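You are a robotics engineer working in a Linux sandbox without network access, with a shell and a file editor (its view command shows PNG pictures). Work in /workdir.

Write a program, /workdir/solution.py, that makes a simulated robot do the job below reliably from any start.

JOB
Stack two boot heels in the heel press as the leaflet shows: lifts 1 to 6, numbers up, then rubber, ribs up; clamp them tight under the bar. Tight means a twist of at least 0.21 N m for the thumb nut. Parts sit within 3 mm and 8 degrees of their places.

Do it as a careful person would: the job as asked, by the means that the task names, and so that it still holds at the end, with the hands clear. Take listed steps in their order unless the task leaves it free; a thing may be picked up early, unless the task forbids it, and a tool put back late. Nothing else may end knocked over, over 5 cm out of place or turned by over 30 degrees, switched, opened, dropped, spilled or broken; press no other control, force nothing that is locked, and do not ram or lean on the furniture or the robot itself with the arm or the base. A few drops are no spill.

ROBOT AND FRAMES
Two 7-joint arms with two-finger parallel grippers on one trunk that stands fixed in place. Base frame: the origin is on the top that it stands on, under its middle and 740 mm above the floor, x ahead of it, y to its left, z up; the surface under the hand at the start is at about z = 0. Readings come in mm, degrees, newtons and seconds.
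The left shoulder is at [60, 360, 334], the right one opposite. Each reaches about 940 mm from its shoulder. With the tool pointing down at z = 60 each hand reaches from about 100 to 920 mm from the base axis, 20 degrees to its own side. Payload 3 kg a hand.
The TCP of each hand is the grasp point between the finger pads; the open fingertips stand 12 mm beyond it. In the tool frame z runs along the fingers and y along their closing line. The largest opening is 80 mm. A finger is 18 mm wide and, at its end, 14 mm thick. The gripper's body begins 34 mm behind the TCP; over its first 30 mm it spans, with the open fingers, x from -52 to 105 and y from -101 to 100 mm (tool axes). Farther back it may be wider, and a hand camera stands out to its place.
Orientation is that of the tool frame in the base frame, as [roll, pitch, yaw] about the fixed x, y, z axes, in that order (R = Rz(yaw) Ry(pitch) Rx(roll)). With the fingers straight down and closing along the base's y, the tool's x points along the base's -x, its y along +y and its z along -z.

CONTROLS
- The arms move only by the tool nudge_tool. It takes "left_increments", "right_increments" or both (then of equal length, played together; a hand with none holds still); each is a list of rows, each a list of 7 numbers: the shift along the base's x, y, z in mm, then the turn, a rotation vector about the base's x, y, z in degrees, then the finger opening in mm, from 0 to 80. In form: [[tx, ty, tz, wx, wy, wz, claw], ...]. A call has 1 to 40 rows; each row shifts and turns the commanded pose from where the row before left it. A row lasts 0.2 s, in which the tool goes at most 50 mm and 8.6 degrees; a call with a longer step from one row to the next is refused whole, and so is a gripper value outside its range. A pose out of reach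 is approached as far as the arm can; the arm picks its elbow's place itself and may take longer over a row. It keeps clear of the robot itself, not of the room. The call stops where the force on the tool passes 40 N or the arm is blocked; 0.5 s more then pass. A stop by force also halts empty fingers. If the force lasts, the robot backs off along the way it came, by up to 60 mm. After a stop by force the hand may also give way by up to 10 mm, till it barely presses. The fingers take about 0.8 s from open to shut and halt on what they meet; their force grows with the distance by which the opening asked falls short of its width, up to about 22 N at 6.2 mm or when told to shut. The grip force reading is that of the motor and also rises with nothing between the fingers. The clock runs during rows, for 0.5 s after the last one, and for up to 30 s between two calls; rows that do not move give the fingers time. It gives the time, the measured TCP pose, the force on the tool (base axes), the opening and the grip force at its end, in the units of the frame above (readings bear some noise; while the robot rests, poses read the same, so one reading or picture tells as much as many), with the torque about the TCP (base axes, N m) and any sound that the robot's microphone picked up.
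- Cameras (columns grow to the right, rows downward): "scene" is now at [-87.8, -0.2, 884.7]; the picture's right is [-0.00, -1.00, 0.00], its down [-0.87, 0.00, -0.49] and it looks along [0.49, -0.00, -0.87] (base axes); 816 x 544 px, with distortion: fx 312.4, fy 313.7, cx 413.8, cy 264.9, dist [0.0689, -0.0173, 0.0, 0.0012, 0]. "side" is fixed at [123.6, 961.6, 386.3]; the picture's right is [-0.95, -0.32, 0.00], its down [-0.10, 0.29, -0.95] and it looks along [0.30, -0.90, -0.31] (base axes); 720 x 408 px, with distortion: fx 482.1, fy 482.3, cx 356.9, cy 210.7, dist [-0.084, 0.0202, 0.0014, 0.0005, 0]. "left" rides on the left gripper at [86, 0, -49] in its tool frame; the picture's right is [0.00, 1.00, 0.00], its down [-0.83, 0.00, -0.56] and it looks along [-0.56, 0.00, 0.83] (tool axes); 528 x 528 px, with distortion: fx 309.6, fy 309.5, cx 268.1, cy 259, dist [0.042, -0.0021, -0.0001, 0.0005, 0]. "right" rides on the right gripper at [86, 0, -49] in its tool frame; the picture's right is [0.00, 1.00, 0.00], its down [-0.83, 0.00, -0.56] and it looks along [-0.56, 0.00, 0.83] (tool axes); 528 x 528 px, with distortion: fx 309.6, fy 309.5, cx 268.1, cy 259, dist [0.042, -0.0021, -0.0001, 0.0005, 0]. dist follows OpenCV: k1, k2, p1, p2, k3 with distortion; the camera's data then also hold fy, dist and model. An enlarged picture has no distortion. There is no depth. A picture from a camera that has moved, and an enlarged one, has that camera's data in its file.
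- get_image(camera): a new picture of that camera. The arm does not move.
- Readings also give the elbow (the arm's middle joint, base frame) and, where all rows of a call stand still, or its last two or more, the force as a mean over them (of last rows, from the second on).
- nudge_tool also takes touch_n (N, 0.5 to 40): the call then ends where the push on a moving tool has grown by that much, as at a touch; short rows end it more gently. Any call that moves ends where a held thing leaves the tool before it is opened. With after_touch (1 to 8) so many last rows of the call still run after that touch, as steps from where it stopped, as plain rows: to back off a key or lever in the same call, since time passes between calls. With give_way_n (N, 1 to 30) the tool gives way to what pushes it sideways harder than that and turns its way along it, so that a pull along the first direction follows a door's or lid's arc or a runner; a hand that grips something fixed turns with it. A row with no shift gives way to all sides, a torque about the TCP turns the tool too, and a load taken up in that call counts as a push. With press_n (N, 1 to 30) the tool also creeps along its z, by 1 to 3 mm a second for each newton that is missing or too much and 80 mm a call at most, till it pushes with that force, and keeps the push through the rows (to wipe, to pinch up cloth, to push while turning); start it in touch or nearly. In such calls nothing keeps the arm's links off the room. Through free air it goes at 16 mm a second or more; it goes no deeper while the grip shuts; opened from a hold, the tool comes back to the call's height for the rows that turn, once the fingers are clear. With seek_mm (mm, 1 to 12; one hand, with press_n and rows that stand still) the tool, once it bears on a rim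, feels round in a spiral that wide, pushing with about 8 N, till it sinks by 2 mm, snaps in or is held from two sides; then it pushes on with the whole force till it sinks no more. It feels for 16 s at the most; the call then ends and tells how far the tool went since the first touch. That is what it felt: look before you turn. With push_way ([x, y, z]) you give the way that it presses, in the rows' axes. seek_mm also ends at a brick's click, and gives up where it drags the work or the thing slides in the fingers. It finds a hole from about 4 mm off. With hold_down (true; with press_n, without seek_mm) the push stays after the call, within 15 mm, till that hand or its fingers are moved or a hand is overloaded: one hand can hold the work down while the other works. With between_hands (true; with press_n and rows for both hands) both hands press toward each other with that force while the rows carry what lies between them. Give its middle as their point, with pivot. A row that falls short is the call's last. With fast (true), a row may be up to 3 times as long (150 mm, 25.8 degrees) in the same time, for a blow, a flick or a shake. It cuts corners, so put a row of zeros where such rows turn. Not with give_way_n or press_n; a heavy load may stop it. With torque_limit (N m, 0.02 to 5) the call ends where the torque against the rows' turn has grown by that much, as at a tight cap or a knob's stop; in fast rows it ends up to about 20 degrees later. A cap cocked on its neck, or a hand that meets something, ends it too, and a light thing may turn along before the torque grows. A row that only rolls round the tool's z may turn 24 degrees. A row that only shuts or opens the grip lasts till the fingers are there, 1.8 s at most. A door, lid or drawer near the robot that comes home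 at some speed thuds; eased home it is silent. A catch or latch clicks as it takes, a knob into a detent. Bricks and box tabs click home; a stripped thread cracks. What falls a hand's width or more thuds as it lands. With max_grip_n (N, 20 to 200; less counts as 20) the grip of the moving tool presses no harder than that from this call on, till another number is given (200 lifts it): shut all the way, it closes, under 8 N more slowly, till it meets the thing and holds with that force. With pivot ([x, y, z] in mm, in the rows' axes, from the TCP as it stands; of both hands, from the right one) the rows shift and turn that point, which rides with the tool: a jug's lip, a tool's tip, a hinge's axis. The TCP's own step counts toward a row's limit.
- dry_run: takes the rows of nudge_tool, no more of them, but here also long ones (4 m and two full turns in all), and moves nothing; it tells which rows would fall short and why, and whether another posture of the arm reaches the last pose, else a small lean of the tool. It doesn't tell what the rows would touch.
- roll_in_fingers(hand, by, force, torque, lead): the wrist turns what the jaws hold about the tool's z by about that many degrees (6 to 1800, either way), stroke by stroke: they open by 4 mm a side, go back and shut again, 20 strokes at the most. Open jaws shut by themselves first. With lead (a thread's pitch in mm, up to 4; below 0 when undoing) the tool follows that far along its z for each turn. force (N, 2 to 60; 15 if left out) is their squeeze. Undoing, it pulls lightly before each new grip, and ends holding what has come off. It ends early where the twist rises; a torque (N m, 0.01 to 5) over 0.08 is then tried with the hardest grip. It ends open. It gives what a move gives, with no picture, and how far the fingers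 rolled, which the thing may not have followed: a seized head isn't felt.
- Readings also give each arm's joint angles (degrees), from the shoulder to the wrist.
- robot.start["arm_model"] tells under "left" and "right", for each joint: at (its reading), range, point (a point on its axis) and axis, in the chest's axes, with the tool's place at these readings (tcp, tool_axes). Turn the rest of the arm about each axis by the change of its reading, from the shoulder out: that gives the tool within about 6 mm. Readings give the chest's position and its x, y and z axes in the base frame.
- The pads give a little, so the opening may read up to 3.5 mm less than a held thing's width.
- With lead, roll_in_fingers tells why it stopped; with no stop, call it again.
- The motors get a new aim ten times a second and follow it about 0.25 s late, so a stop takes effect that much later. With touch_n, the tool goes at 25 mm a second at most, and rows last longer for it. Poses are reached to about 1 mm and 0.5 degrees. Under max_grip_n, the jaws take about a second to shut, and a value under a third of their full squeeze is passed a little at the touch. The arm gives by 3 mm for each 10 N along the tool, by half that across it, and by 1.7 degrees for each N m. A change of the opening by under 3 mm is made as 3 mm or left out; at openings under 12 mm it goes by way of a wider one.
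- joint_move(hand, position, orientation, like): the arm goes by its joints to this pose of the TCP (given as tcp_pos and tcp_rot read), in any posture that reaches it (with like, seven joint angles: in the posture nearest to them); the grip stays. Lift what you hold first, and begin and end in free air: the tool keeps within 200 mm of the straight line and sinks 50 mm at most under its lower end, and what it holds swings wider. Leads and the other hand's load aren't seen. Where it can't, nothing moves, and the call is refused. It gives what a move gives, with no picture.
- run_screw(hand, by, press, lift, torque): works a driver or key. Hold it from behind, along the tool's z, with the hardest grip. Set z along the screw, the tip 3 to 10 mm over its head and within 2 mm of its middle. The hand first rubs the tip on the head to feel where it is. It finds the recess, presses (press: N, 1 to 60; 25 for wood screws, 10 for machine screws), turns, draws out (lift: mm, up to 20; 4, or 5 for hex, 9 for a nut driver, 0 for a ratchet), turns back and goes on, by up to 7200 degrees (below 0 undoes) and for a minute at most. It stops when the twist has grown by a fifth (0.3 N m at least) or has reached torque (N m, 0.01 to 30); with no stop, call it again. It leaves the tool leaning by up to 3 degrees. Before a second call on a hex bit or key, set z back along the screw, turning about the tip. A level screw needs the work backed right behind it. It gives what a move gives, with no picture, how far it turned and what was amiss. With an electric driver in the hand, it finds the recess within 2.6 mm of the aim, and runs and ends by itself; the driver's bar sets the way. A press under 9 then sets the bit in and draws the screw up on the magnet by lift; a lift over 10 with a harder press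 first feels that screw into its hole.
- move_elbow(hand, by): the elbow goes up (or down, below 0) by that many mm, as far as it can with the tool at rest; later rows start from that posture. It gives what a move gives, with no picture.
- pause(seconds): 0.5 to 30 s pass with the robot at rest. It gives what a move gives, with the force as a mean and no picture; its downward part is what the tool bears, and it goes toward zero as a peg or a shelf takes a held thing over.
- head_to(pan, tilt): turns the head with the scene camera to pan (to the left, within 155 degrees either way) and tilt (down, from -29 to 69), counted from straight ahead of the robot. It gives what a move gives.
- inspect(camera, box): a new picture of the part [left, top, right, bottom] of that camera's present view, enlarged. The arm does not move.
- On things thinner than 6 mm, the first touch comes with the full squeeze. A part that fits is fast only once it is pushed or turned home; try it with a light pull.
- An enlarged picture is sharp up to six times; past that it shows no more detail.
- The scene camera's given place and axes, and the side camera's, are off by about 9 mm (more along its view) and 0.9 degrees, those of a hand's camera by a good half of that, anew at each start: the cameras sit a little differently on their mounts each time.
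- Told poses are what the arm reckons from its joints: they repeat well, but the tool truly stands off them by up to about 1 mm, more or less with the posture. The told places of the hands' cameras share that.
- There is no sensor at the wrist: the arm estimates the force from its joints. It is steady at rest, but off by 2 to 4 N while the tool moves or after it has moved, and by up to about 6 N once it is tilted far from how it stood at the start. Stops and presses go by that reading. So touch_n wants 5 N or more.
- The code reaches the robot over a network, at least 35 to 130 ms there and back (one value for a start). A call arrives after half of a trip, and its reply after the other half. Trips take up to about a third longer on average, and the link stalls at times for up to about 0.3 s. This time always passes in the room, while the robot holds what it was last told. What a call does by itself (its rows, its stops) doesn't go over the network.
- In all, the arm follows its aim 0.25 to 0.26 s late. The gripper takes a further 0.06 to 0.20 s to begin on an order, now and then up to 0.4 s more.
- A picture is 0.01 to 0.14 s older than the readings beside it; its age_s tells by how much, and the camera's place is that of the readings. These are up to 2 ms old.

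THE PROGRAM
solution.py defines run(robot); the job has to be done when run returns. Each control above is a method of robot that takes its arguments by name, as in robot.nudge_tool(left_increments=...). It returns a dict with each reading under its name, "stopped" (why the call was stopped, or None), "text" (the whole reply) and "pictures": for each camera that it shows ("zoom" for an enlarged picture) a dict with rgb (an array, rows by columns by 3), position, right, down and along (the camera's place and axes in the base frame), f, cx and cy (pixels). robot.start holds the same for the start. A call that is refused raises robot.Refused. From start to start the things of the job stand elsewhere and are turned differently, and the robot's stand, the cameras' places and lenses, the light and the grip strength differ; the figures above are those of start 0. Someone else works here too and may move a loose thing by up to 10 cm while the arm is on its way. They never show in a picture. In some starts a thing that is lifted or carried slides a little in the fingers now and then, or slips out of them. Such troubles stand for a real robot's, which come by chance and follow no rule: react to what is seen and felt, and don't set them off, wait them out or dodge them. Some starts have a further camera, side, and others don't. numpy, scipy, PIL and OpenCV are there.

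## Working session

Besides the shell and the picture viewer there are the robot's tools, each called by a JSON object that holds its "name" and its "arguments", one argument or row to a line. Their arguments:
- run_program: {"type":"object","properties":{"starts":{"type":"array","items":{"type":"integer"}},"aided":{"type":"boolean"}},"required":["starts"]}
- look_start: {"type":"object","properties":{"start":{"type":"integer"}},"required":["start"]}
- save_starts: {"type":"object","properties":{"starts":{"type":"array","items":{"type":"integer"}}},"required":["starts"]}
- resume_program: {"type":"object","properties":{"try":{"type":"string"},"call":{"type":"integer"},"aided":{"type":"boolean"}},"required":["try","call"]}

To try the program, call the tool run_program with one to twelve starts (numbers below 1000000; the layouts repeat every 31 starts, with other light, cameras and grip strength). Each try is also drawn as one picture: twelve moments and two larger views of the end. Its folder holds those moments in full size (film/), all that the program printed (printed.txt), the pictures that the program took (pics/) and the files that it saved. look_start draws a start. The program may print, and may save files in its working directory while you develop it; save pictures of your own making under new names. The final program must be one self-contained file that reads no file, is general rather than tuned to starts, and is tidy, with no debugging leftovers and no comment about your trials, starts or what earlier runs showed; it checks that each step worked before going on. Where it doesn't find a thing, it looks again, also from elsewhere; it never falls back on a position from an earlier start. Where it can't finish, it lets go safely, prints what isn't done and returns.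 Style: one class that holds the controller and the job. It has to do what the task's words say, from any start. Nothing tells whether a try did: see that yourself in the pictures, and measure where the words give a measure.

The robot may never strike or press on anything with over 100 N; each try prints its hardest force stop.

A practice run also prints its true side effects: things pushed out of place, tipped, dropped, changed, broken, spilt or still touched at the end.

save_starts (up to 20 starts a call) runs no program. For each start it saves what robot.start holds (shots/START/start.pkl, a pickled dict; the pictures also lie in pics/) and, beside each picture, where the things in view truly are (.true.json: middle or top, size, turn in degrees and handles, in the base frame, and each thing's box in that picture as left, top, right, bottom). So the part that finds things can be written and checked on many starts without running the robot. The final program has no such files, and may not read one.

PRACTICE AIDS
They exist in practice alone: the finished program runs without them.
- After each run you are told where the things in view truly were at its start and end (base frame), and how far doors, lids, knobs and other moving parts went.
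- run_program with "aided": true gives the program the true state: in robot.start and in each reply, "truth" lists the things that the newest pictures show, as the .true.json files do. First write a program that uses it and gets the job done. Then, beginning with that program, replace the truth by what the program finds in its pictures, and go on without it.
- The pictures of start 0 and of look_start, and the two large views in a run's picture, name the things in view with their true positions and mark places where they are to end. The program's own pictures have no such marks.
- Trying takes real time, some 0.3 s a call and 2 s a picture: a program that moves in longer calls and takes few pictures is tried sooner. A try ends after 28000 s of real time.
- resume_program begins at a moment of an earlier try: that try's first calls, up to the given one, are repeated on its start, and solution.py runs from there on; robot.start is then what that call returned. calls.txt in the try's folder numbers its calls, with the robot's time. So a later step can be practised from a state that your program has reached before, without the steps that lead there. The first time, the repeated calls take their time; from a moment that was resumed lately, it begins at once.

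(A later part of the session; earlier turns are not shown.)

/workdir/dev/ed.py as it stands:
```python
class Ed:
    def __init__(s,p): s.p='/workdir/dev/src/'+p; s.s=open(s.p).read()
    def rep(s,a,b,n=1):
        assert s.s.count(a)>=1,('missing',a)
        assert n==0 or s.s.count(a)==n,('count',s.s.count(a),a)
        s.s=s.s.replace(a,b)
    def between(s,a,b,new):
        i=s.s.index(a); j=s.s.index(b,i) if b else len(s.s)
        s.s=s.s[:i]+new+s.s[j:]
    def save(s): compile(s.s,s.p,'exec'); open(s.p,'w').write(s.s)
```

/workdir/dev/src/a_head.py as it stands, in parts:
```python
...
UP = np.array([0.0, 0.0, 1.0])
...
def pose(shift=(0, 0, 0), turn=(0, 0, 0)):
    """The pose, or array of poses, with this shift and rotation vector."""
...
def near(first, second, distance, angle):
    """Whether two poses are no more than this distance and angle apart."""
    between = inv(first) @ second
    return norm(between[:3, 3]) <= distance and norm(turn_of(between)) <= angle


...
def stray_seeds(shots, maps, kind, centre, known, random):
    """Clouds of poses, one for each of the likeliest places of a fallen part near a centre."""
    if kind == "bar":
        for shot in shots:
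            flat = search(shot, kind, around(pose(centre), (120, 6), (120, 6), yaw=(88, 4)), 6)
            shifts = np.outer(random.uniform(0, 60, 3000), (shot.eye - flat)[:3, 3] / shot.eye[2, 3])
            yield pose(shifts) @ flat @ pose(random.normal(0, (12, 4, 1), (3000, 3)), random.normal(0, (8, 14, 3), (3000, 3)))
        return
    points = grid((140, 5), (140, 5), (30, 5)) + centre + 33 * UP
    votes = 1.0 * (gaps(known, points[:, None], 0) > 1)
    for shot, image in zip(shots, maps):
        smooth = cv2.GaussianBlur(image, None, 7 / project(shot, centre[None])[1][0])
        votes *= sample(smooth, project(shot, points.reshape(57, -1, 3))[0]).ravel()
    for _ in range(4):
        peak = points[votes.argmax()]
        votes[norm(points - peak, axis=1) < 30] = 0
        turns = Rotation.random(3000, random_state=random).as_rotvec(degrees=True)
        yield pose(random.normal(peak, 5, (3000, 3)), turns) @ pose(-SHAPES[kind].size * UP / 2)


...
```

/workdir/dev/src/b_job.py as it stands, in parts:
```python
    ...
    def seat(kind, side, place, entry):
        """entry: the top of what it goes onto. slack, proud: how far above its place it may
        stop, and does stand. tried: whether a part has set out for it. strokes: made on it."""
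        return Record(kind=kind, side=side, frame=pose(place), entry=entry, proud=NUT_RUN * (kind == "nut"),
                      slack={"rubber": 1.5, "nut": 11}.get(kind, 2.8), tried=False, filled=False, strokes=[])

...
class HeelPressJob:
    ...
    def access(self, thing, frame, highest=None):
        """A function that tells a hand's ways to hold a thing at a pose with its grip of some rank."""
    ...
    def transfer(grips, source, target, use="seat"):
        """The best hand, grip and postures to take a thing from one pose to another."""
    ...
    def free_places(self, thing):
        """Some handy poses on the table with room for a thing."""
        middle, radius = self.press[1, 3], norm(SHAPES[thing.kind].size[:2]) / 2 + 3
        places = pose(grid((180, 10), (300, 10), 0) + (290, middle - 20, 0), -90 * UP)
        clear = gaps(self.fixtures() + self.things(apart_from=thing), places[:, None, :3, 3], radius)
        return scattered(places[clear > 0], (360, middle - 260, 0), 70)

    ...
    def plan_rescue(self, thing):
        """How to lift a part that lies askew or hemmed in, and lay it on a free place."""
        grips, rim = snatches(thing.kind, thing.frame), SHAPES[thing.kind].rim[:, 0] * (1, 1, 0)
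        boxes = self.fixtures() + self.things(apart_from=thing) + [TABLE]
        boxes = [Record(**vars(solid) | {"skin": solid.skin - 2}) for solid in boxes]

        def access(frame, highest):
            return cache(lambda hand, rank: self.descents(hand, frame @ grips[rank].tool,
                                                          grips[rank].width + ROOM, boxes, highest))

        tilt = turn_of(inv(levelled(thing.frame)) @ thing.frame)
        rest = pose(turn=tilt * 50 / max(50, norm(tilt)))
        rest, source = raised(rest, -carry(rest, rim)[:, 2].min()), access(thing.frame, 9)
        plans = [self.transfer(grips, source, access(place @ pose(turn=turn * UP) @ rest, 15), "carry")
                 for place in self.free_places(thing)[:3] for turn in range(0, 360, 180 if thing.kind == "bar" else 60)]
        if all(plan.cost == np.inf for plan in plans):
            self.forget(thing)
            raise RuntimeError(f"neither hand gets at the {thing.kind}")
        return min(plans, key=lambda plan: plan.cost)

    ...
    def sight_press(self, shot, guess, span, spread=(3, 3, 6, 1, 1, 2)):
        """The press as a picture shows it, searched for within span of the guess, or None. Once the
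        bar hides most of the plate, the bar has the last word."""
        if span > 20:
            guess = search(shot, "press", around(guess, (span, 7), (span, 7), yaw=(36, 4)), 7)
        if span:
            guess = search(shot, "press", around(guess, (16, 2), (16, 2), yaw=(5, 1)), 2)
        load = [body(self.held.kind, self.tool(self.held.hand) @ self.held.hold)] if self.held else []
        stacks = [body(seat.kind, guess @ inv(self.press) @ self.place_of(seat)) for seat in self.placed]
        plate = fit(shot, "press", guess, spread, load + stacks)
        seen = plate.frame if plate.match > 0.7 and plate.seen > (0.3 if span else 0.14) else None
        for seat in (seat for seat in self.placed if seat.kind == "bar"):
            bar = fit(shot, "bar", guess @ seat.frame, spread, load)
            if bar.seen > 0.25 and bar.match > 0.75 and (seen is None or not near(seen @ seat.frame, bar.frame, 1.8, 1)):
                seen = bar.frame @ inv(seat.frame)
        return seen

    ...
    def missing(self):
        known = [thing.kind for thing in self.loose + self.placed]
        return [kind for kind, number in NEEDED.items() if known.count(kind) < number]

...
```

```bash
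cd /workdir/dev; sed -n 840,1245p src/b_job.py
```

```text
                    found = other
        if not self.convincing(found, holes=0):
            raise RuntimeError(f"the {kind} does not sit as it should in the fingers")
        self.held.hold = inv(tool) @ found.frame

    def sight_both(self, hand):
        """Measures the held thing and the press in one picture, stepping aside if it hides the press."""
        here = self.tool(hand)
        for aside in (0, -40, 40):
            if aside:
                self.glide(hand, pose(aside * self.press[:3, 1]) @ raised(here, max(0, CRUISE - here[2, 3])))
            shot = self.look(hand)
            self.sight_held(shot)
            if self.update_press(shot) or self.update_press(shot, span=120):
                return
        raise RuntimeError("the press is out of sight")

    def let_go(self, hand):
        """Opens the fingers and takes the hand up."""
        width, self.held = self.held.width if self.held else self.width(hand), None
        self.set_fingers(hand, width + ROOM)
        self.rise(hand)

    def look_again(self, hand, kind, place):
        """Looks how a thing lies that the hand has just left on the table."""
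        self.rise(hand)
        shot = self.look(hand)
        if kind == "bar":
            self.scan_for_bar(shot, place[:3, 3])
        else:
            self.scan(shot, place[:3, 3], 70)

    def slide(self, kind, frame, plan):
        """Slides a thing over the table to a free place, between the fingers or under their tips."""
        hand, place, self.held = plan.hand, plan.put.low @ inv(plan.grip.tool), None
        options = {} if plan.grip.width else {"press_n": 8, "push_way": [0, 0, -1]}
        if options:
            self.glide(hand, self.aim[hand], settle=5, **options)
        self.glide(hand, pose((place - frame)[:3, 3]) @ self.aim[hand], step=4, **options)
        self.loose.append(Record(kind=kind, frame=place))
        self.shunned.append(plan.pick)
        if not options:
            self.set_fingers(hand, plan.grip.width + ROOM)
        self.glide(hand, raised(self.aim[hand], 8))
        self.look_again(hand, kind, place)

    def set_down(self):
        """Carries the held thing to its planned place on the table, else back to where it lay."""
        hand, kind, plan = self.held.hand, self.held.kind, self.held.plan
        way = plan.put if plan.use == "carry" else plan.pick
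        self.reach(hand, way, plan.parking)
        self.slant[hand] = way.slant
        self.move(hand, pose((way.stop + 30) * way.slant) @ way.low)
        self.glide(hand, raised(way.low, way.stop + 0.5), step=4, touch_n=7)
        self.let_go(hand)
        self.look_again(hand, kind, way.low @ inv(plan.grip.tool))

    def turn_over(self):
        """Lays the held part down with its other face up, by way of the other hand."""
        giver, kind, plan = self.held.hand, self.held.kind, self.plan_handover()
        say("handover", plan.cost, plan.give.round(), plan.take.round(), plan.put.low[:2, 3]) #DEV
        self.travel(giver, plan.give)
        if kind in HEEL:
            self.sight_held(self.look(giver))
        frame = self.tool(giver) @ self.held.hold @ turned_over(kind)
        low = frame @ plan.grip.tool @ pose(UP)
        self.travel(plan.hand, plan.take)
        self.opening[plan.hand] = plan.grip.width + 2 * ROOM
        self.move(plan.hand, low @ pose(-25 * UP))
        self.glide(plan.hand, low, step=4, touch_n=7)
        leaving = giver if self.close_on(kind, frame, plan) else plan.hand
        self.set_fingers(leaving, 80)
        self.glide(leaving, self.aim[leaving] @ pose(-90 * UP), step=12)
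        self.set_down()

    def thread(self, seat, plan):
        """Lowers the held part onto its pins or studs, as far as the hand can follow it. Tells whether
        it is the right way up: an upturned nut slides over the thread."""
        hand, way = plan.hand, plan.put
        target = inv(self.press) @ way.low @ inv(plan.grip.tool)
        bottom = target[2, 3] + way.stop
        low_enough = max(bottom + seat.slack, PIN_TOP - 10)

        def tool_for(height):
            tool = raised(self.press @ target, height - target[2, 3]) @ inv(self.held.hold)
            if not near(tool, raised(way.low, height - target[2, 3]), 12, 12):
                raise RuntimeError(f"the {seat.kind} or the press has shifted")
            return tool

        def height():
            return (self.tool(hand) @ self.held.hold)[2, 3]

        self.trying, seat.tried = way, True
        self.travel(hand, way.joints[plan.parking])
        self.nudge(hand, np.zeros((1, 6)))
        self.sight_both(hand)
        for attempt in range(4):
            self.move(hand, tool_for(seat.entry + 10))
            shot = self.look(hand)
            self.sight_held(shot)
            self.update_press(shot, (1, 1, 0, 0, 0, 0.3))
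            target[:2, 3] += ASIDE(attempt) #DEV
            self.move(hand, tool_for(seat.entry + 4), step=3)
            self.glide(hand, tool_for(bottom), step=2, touch_n=7)
            if attempt and height() > seat.entry - 5:
                self.seek(hand, 3)
            if low_enough < height() < seat.entry - 2:
                self.glide(hand, raised(self.aim[hand], bottom - height()), step=2, touch_n=10)
            if seat.kind == "bar" and height() <= low_enough:
                say("bar before", height() - bottom) #DEV
                self.seek(hand, 4)          # it can hang on the shoulders under the studs' threads
            found = fit(self.look(hand), seat.kind, self.tool(hand) @ self.held.hold, np.full(6, 0.5),
                        self.posts(), reach=1)
            say("thread", (inv(self.press @ target) @ self.tool(hand) @ self.held.hold)[:3, 3], found.match, way.stop) #DEV
            if height() <= low_enough and self.convincing(found, holes=0):
                if seat.kind == "nut":
                    seat.proud = min(NUT_RUN, height() - bottom + 2)
                return seat.kind != "nut" or seat.proud > 4.3
        raise RuntimeError(f"the {seat.kind} does not go on")

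    def cramped(self, bar, seat):
        """Whether no hand gets the bar into the press with a grip near its middle."""
        ways = self.access_to_seat(bar, seat)
        return not any(ways(hand, rank) for hand in HANDS
                       for rank, grip in enumerate(GRIPS["bar"]) if grip.width and grip.tool[0, 3] < 40)

    def grasp_in_press(self, thing, frame):
        """Shuts a hand on a part of the press, or one in it. Gives the hand."""
        ways = self.access(thing, frame, 0)
        plan = self.transfer(GRIPS[thing.kind], ways, ways)
        if plan.cost == np.inf:
            raise RuntimeError("neither hand gets into the press")
        self.trying = plan.pick
        self.reach(plan.hand, plan.pick, plan.parking)
        self.set_fingers(plan.hand, plan.grip.width + ROOM)
        if not self.glide(plan.hand, plan.pick.low, step=4, touch_n=7):
            raise RuntimeError("a finger met something in the press")
        self.set_fingers(plan.hand, 0)
        return plan.hand

    def make_room(self):
        """Draws the press a little away from the nearer arm's base, by the stud at its far end."""
        base = min((solid.frame for solid in ARM_BASES), key=lambda base: norm((base - self.press)[:2, 3]))
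        stud = max((raised(self.press @ seat.frame, -22) for seat in self.seats[-2:]),
                   key=lambda stud: norm((stud - base)[:2, 3]))
        hand, away = self.grasp_in_press(Record(kind="nut"), stud), (stud - base)[:3, 3] * (1, 1, 0)
        self.glide(hand, pose(18 * away / norm(away)) @ self.aim[hand], step=2, touch_n=20)
        self.set_fingers(hand, SHAPES["nut"].size[0])
        self.rise(hand)
        if not self.check_press():
            raise RuntimeError("the press is out of sight")

    def update_press(self, shot, spread=(2, 2, 0, 0, 0, 1), span=0):
        """Takes the press's pose from a picture. Tells whether that shows it."""
        seen = self.sight_press(shot, self.press, span, spread)
        if seen is not None:
            self.press = seen
        return seen is not None

    def confirm(self, seat, shot):
        """Counts a seat as filled if a picture shows its part in place, and tells whether it does."""
        seat.filled = True
        self.update_press(shot)
        place = self.place_of(seat)
        if seat.kind == "nut":
            found = fit(shot, seat.kind, place, (1, 1, 2, 2, 2, 0), reach=2)
        else:
            found = fit(shot, seat.kind, place, (1, 1, 0.3, 0.7, 0.7, 2), reach=1.2)
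        say("seated", seat.kind, (inv(place) @ found.frame)[:3, 3], found.match, found.holes) #DEV
        seat.filled = (found.seen > 0.3 and found.match > 0.6 and (seat.kind != "rubber" or found.holes > 0.45)
                       and norm((found.frame - place)[:2, 3]) < 3 and near(found.frame, place, 5.5, 6))
        return seat.filled

    def look_for_seated(self, seat):
        """Looks whether a seat holds its part, when that may have fallen into or out of it."""
        shot = self.look_over(self.place_of(seat)[:3, 3], 220)
        if shot:
            seat.filled = has_colour(shot, seat.kind, self.place_of(seat)) and self.confirm(seat, shot)
        return seat.filled

    def stacks_are_whole(self):
        """Looks at the top of each stack, unless something may be lying on it."""
        tops = {seat.side: seat for seat in self.placed}
        if self.missing() or any(map(askew, self.loose)) or 0 in tops or all(map(self.look_for_seated, tops.values())):
            return True
        self.last_handled = self.press[:3, 3]
        return False

    def fill(self, seat):
        """Fetches the part for a seat and puts it there, or at least where it is easier to take."""
        if seat.tried and seat.kind in self.missing() and self.look_for_seated(seat):
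            return
        if seat.kind in self.missing() or not self.surveyed:
            self.survey(seat.kind)
            if seat.tried and not self.stacks_are_whole():
                return
        things = [thing for thing in self.loose if thing.kind == seat.kind]
        if not things or seat.tried and seat.kind in self.missing() and not any(map(askew, things)):
            raise RuntimeError(f"the {seat.kind} is not to be seen")
        thing = max(things, key=lambda thing: (askew(thing), seat.side * (inv(self.press) @ thing.frame)[0, 3]))
        while seat.kind == "bar" and self.cramped(thing, seat) and norm((self.press - self.home)[:2, 3]) < 22:
            self.make_room()
            say("room", self.press[:2, 3], turn_of(self.press)) #DEV
        plan = self.plan(thing, seat)
        say("plan", seat.kind, seat.side, thing.frame[:2, 3], plan.hand, plan.cost, plan.parking, "direct" if plan.use == "seat" else plan.use, plan.put.low[:2, 3].round(), turn_of(plan.grip.tool @ inv(POINT_DOWN)).round(), plan.grip.tool[:2, 3].round()) #DEV
        frame, overturned = self.approach(thing, plan)
        if plan.grip.width and not self.close_on(thing.kind, frame, plan):
            raise RuntimeError(f"the fingers did not close on the {thing.kind}")
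        if plan.use == "slide":
            self.slide(thing.kind, frame, plan)
        elif plan.use == "carry" and not overturned:
            self.set_down()
        elif overturned or not self.thread(seat, plan):
            self.turn_over()
        else:
            self.let_go(plan.hand)
            self.confirm(seat, self.look(plan.hand, raised(self.press, seat.frame[2, 3])[:3, 3], 140))

    def build(self, number):
        """Works on the first empty seat. Tells whether so many seats are filled."""
        self.fill(next(seat for seat in self.seats if not seat.filled))
        return len(self.placed) >= number

    # ------------------------------------------------------------------------ the nuts

    def nut_offset(self, hand, seat, tool):
        """How far beside a tool pose the nut is seen to stand: the press may creep under the strokes."""
        place = self.place_of(seat)
        shot = self.look(hand, place[:3, 3], 55)
        found = fit(shot, "nut", search(shot, "nut", around(place, (8, 1), (8, 1)), 1), (2, 2, 1, 0, 0, 0))
        if not self.convincing(found, holes=0):
            raise RuntimeError("the nut is not on its stud")
        say("nut", (inv(place) @ found.frame)[:3, 3], seat.proud) #DEV
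        self.press = pose((found.frame - place)[:3, 3] * (1, 1, 0)) @ self.press
        return (found.frame - tool)[:3, 3] * (1, 1, 0)

    def room_to_turn(self, hand, drop, sweep):
        """How far the hand, once lower by drop, can turn clockwise without the arm changing posture."""
        wrist = self.joints(hand)[6]
        sweep = int(min(sweep, JOINT_HIGH[6] - wrist if hand == "right" else wrist - JOINT_LOW[6]))
        opening = self.opening[hand]
        rows = [[0, 0, -drop, 0, 0, 0, opening]] + [[0, 0, 0, 0, 0, -5, opening]] * (sweep // 5)
        short = re.search(r"fall short: row (\d+)", self.call("dry_run", **{f"{hand}_increments": rows})["text"])
        return 5 * (int(short[1]) - 3) if short else sweep

    def stroke(self, hand, angle, width):
        """Grips the nut, turns it clockwise and opens again. Tells the twist that it took, and
        whether the fingers slid over the knurl, which moves them in or out."""
        self.set_fingers(hand, 0)
        gripped = self.width(hand)
        if gripped < width - 4:
            raise RuntimeError("the fingers did not close on the nut")
        self.move(hand, twisted(self.aim[hand], -angle), settle=0)
        loaded, slid = self.now[f"{hand}_wrist_torque"][2], abs(self.width(hand) - gripped) > 0.25
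        self.set_fingers(hand, width + ROOM)
        return Record(twist=loaded - self.now[f"{hand}_wrist_torque"][2], slid=slid)

    @staticmethod
    def tight_strokes(seat):
        return sum(stroke.twist > TIGHT + 0.02 for stroke in seat.strokes)

    def screw(self, seat, height):
        """Turns a nut to a height over the bar, counted by turns, or till it has twice felt tight.
        Near the bar the strokes are short and uneven, so that they end all over the knurl."""
        plan = self.plan_strokes(seat)
        hand, width, self.trying = plan.way.hand, plan.grip.width, plan.way
        self.reach(hand, plan.way, plan.parking)
        self.set_fingers(hand, width + ROOM)
        self.update_press(self.look(hand))
        start = raised(plan.way.low, 2)
        sweep = self.room_to_turn(hand, float(self.aim[hand][2, 3] - start[2, 3]), plan.sweep)
        say("strokes", seat.side, hand, plan.cost, plan.sweep, sweep, turn_of(plan.grip.tool @ inv(POINT_DOWN)).round()) #DEV
        if sweep < 15:
            raise RuntimeError("the arm has no room to turn the nut")
        start = pose(self.nut_offset(hand, seat, start)) @ start
        self.move(hand, raised(start, 25))
        if not self.glide(hand, start, step=4, touch_n=7):
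            raise RuntimeError("a finger met something beside the nut")
        way, enough = np.sign(seat.proud - height), self.tight_strokes(seat) + 2
        start = twisted(start, min(0, way * sweep))
        for number in count(1):
            if way * (seat.proud - height) <= 0 or self.tight_strokes(seat) == enough:
                break
            if number % 4 == 0 and norm(offset := self.nut_offset(hand, seat, start)) > 2:
                start = pose(offset) @ start
            self.move(hand, start)
            careful = way > 0 and seat.proud < NUT_FREE + 1
            angle = min(sweep, 45) * self.random.uniform(0.5, 1) if careful else way * sweep
            stroke = self.stroke(hand, angle, width)
            if careful:
                seat.strokes.append(stroke)
            seat.proud -= angle / 360 * PITCH
            say("twist", seat.side, round(angle), stroke.twist, seat.proud, "SLID" * int(stroke.slid)) #DEV
        self.rise(hand)
        return True

    def settle_bar(self):
        """Takes hold of the bar again and feels it down onto the heels."""
        bar = self.seats[-3]
        self.check_press()
        hand = self.grasp_in_press(bar, self.place_of(bar))
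        self.seek(hand, 4)
        self.let_go(hand)
        return self.check_press()

    def run_down(self, nuts):
        """Brings the nuts near the bar. One that sticks so soon shows that the bar hangs above the heels."""
        for _ in range(4):
            for seat in nuts:
                seat.strokes = []
                self.persist(self.screw, seat, NUT_FREE)
            if all(sum(int(stroke.slid) + int(stroke.twist > TIGHT) for stroke in seat.strokes) < 3 for seat in nuts):
                return
            for seat in nuts:
                self.persist(self.screw, seat, seat.proud + 2)
            self.persist(self.settle_bar)
        raise RuntimeError("the bar does not come down on the heels")

    def tighten(self, nuts):
        """Screws the nuts down by turns, as one alone would tip the bar, till both are tight."""
        for _ in range(8):
            for seat in nuts:
                self.persist(self.screw, seat, seat.proud - 0.8)
            if min(map(self.tight_strokes, nuts)) >= 4:
                return
        if min(max(stroke.twist for stroke in seat.strokes) for seat in nuts) < TIGHT:
            raise RuntimeError("a nut does not come tight")

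    # ------------------------------------------------------------------------ the whole job

    def prepare(self):
        """Gets the arms out of the way and finds everything."""
        for hand in HANDS:
            x, _, z = self.tool(hand)[:3, 3]
            self.glide(hand, raised(self.aim[hand], max(0, 390 - z)), touch_n=15)
            self.glide(hand, pose((min(0, 440 - x), 0, 0)) @ self.aim[hand], touch_n=15)
        for hand in HANDS:
            self.park(hand)
        from_head = self.find_press()
        self.find_leaflet()
        self.calibrate(from_head)
        self.find_leaflet()
        self.home = self.press
        return True

    def recover(self):
        """Frees the hands after a mishap; a held part goes back to where it lay."""
        self.shunned += [self.trying] if self.trying else []
        self.trying, self.surveyed = None, False
        for hand in HANDS:
            self.aim[hand] = self.tool(hand)
            if self.opening[hand] == 0 and not self.held:
                self.let_go(hand)
            self.rise(hand)
        if self.held:
            self.set_down()

    def persist(self, step, *arguments):
        """Repeats a step until it tells that it is done."""
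        trouble = None
        for _ in range(14):
            try:
                if trouble:
                    self.recover()
                trouble = None
                if step(*arguments):
                    return
            except (RuntimeError, self.robot.Refused) as error:
                trouble = str(error)
                print(f"Trying again: {trouble}.")
                say("TROUBLE", trouble) #DEV
        raise RuntimeError(trouble or "a part does not stay in its place")

    def withdraw(self):
        """Leaves both hands empty and clear of the work."""
        self.recover()
        for hand in HANDS:
            self.park(hand)
        return True

    def run(self):
        try:
            if self.leaflet is not None: self.prepare = lambda: True #DEV
            self.persist(self.prepare)
            for number in range(1, len(self.seats) + 1):
                if len(self.placed) >= number: continue #DEV
                checkpoint(self) #DEV
                self.persist(self.build, number)
            checkpoint(self) #DEV
            self.run_down(self.seats[-2:])
            self.tighten(self.seats[-2:])
            print("Both heels are stacked and clamped.")
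        except RuntimeError as trouble:
            undone = [seat.kind for seat in self.seats if not seat.filled]
            print(f"Giving up: {trouble}. Not done: {', '.join(undone + ['tightening'])}.")
        try:
            self.persist(self.withdraw)
        except RuntimeError as trouble:
            print(f"The hands could not be withdrawn: {trouble}.")


def run(robot):
    HeelPressJob(robot).run()
```

```bash
cd /workdir/dev; cat build.py; cat brief.sh; cp -r src src_bak8; python3 build.py final; cd /workdir; wc solution.py; awk 'length>118 {print FILENAME": "FNR": "length}' solution.py; grep -n "DEV\|say(\|checkpoint\|ASIDE" solution.py; python3 -m pyflakes solution.py 2>&1 | head
```

```text
"""build.py final | dev [state.pkl|-] [experiment.py]"""
import sys,base64,pickle
s=open('/workdir/dev/src/a_head.py').read()+open('/workdir/dev/src/b_job.py').read()
if sys.argv[1]=='final':
    s=''.join(l for l in s.splitlines(True) if not l.rstrip().endswith('#DEV'))
else:
    s+=open('/workdir/dev/src/z_dev.py').read()
    st=sys.argv[2] if len(sys.argv)>2 and sys.argv[2]!='-' else None
    s+=f"RESUME = {base64.b64encode(open(st,'rb').read())!r}\n" if st else "RESUME = None\n"
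    if st: print('resume at call',pickle.load(open(st,'rb'))[0])
    if len(sys.argv)>3: s+=open(sys.argv[3]).read()
compile(s,'x','exec'); open('/workdir/solution.py','w').write(s)
# one-line digest of each try of a run
for d in /workdir/runs/$1*; do echo "== $(basename $d) $(tail -1 $d/printed.txt)"; python3 - $d <<'PY'
import sys,re
o=[]; last=None
for l in open(sys.argv[1]+'/notes.txt'):
    w=l.split()
    if len(w)<2: continue
    if w[1]=='plan':
        m=re.search(r'\] (left|right) ([\d.]+) \d (\w+)?',l); o.append(f" {w[3] if w[2]=='lift' else w[2][0].upper()}{m[1][0]}{float(m[2]):.0f}"+{'direct':'','slide':'~'}.get(m[3],'>'))
    elif w[1]=='thread': o.append('.')
    elif w[1]=='seek': o.append('s')
    elif w[1]=='handover': o.append(' FLIP')
    elif w[1]=='DROP': o.append(f' DROP{w[0]}')
    elif w[1]=='stray': o.append('?')
    elif w[1]=='room': o.append(' ROOM')
    elif w[1]=='strokes': o.append(f" S{w[3][0]}")
    elif w[1]=='twist': o.append('!' if float(w[4])>0.23 else '')
    elif w[1]=='TROUBLE':
        t=' '.join(w[2:])[:110]; o.append('+' if t==last and o[-1][-1] in '}+' else f" {{{w[0]} {t}}}"); last=t
    elif w[1]=='REFUSED': o.append(' REF')
print(''.join(o))
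PY
done
 1783 11405 93304 solution.py
solution.py: 491: 126
solution.py: 914: 120
solution.py: 1165: 121
solution.py: 1574: 119
python3.13: No module named pyflakes
```

```bash
cd /workdir/dev; cat > /tmp/edit1.py <<'EOF'
import sys; sys.path.insert(0,'/workdir/dev')
from ed import Ed
e=Ed('a_head.py')
e.rep("""            yield pose(shifts) @ flat @ pose(random.normal(0, (12, 4, 1), (3000, 3)), random.normal(0, (8, 14, 3), (3000, 3)))
""","""            jolts = random.normal(0, (12, 4, 1, 8, 14, 3), (3000, 6))
            yield pose(shifts) @ flat @ pose(jolts[:, :3], jolts[:, 3:])
""")
e.save()
e=Ed('b_job.py')
e.rep("""        plans = [self.transfer(grips, source, access(place @ pose(turn=turn * UP) @ rest, 15), "carry")
                 for place in self.free_places(thing)[:3] for turn in range(0, 360, 180 if thing.kind == "bar" else 60)]
""","""        turns = range(0, 360, 180 if thing.kind == "bar" else 60)
        plans = [self.transfer(grips, source, access(place @ pose(turn=turn * UP) @ rest, 15), "carry")
                 for place in self.free_places(thing)[:3] for turn in turns]
""")
e.rep("""            if bar.seen > 0.25 and bar.match > 0.75 and (seen is None or not near(seen @ seat.frame, bar.frame, 1.8, 1)):
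""","""            agreed = seen is not None and near(seen @ seat.frame, bar.frame, 1.8, 1)
            if bar.seen > 0.25 and bar.match > 0.75 and not agreed:
""")
e.rep("""        tops = {seat.side: seat for seat in self.placed}
        if self.missing() or any(map(askew, self.loose)) or 0 in tops or all(map(self.look_for_seated, tops.values())):
            return True
""","""        tops = {seat.side: seat for seat in self.placed}
        covered = self.missing() or any(map(askew, self.loose)) or 0 in tops
        if covered or all(map(self.look_for_seated, tops.values())):
            return True
""")
e.save()
EOF
python3 /tmp/edit1.py; python3 build.py final; cd /workdir; awk 'length>118 {print FILENAME": "FNR": "length}' solution.py
python3 - <<'EOF'
import ast,re
src=open('/workdir/solution.py').read()
t=ast.parse(src)
names=set()
for n in ast.walk(t):
    if isinstance(n,(ast.FunctionDef,ast.ClassDef)): names.add(n.name)
    if isinstance(n,(ast.Import,ast.ImportFrom)):
        for a in n.names: names.add(a.asname or a.name)
for n in t.body:
    if isinstance(n,ast.Assign):
        for x in ast.walk(n.targets[0]):
            if isinstance(x,ast.Name): names.add(x.id)
for n in sorted(names):
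    if len(re.findall(r'\b'+n+r'\b',src))<2: print('unused',n)
EOF
```

```text
unused __init__
```

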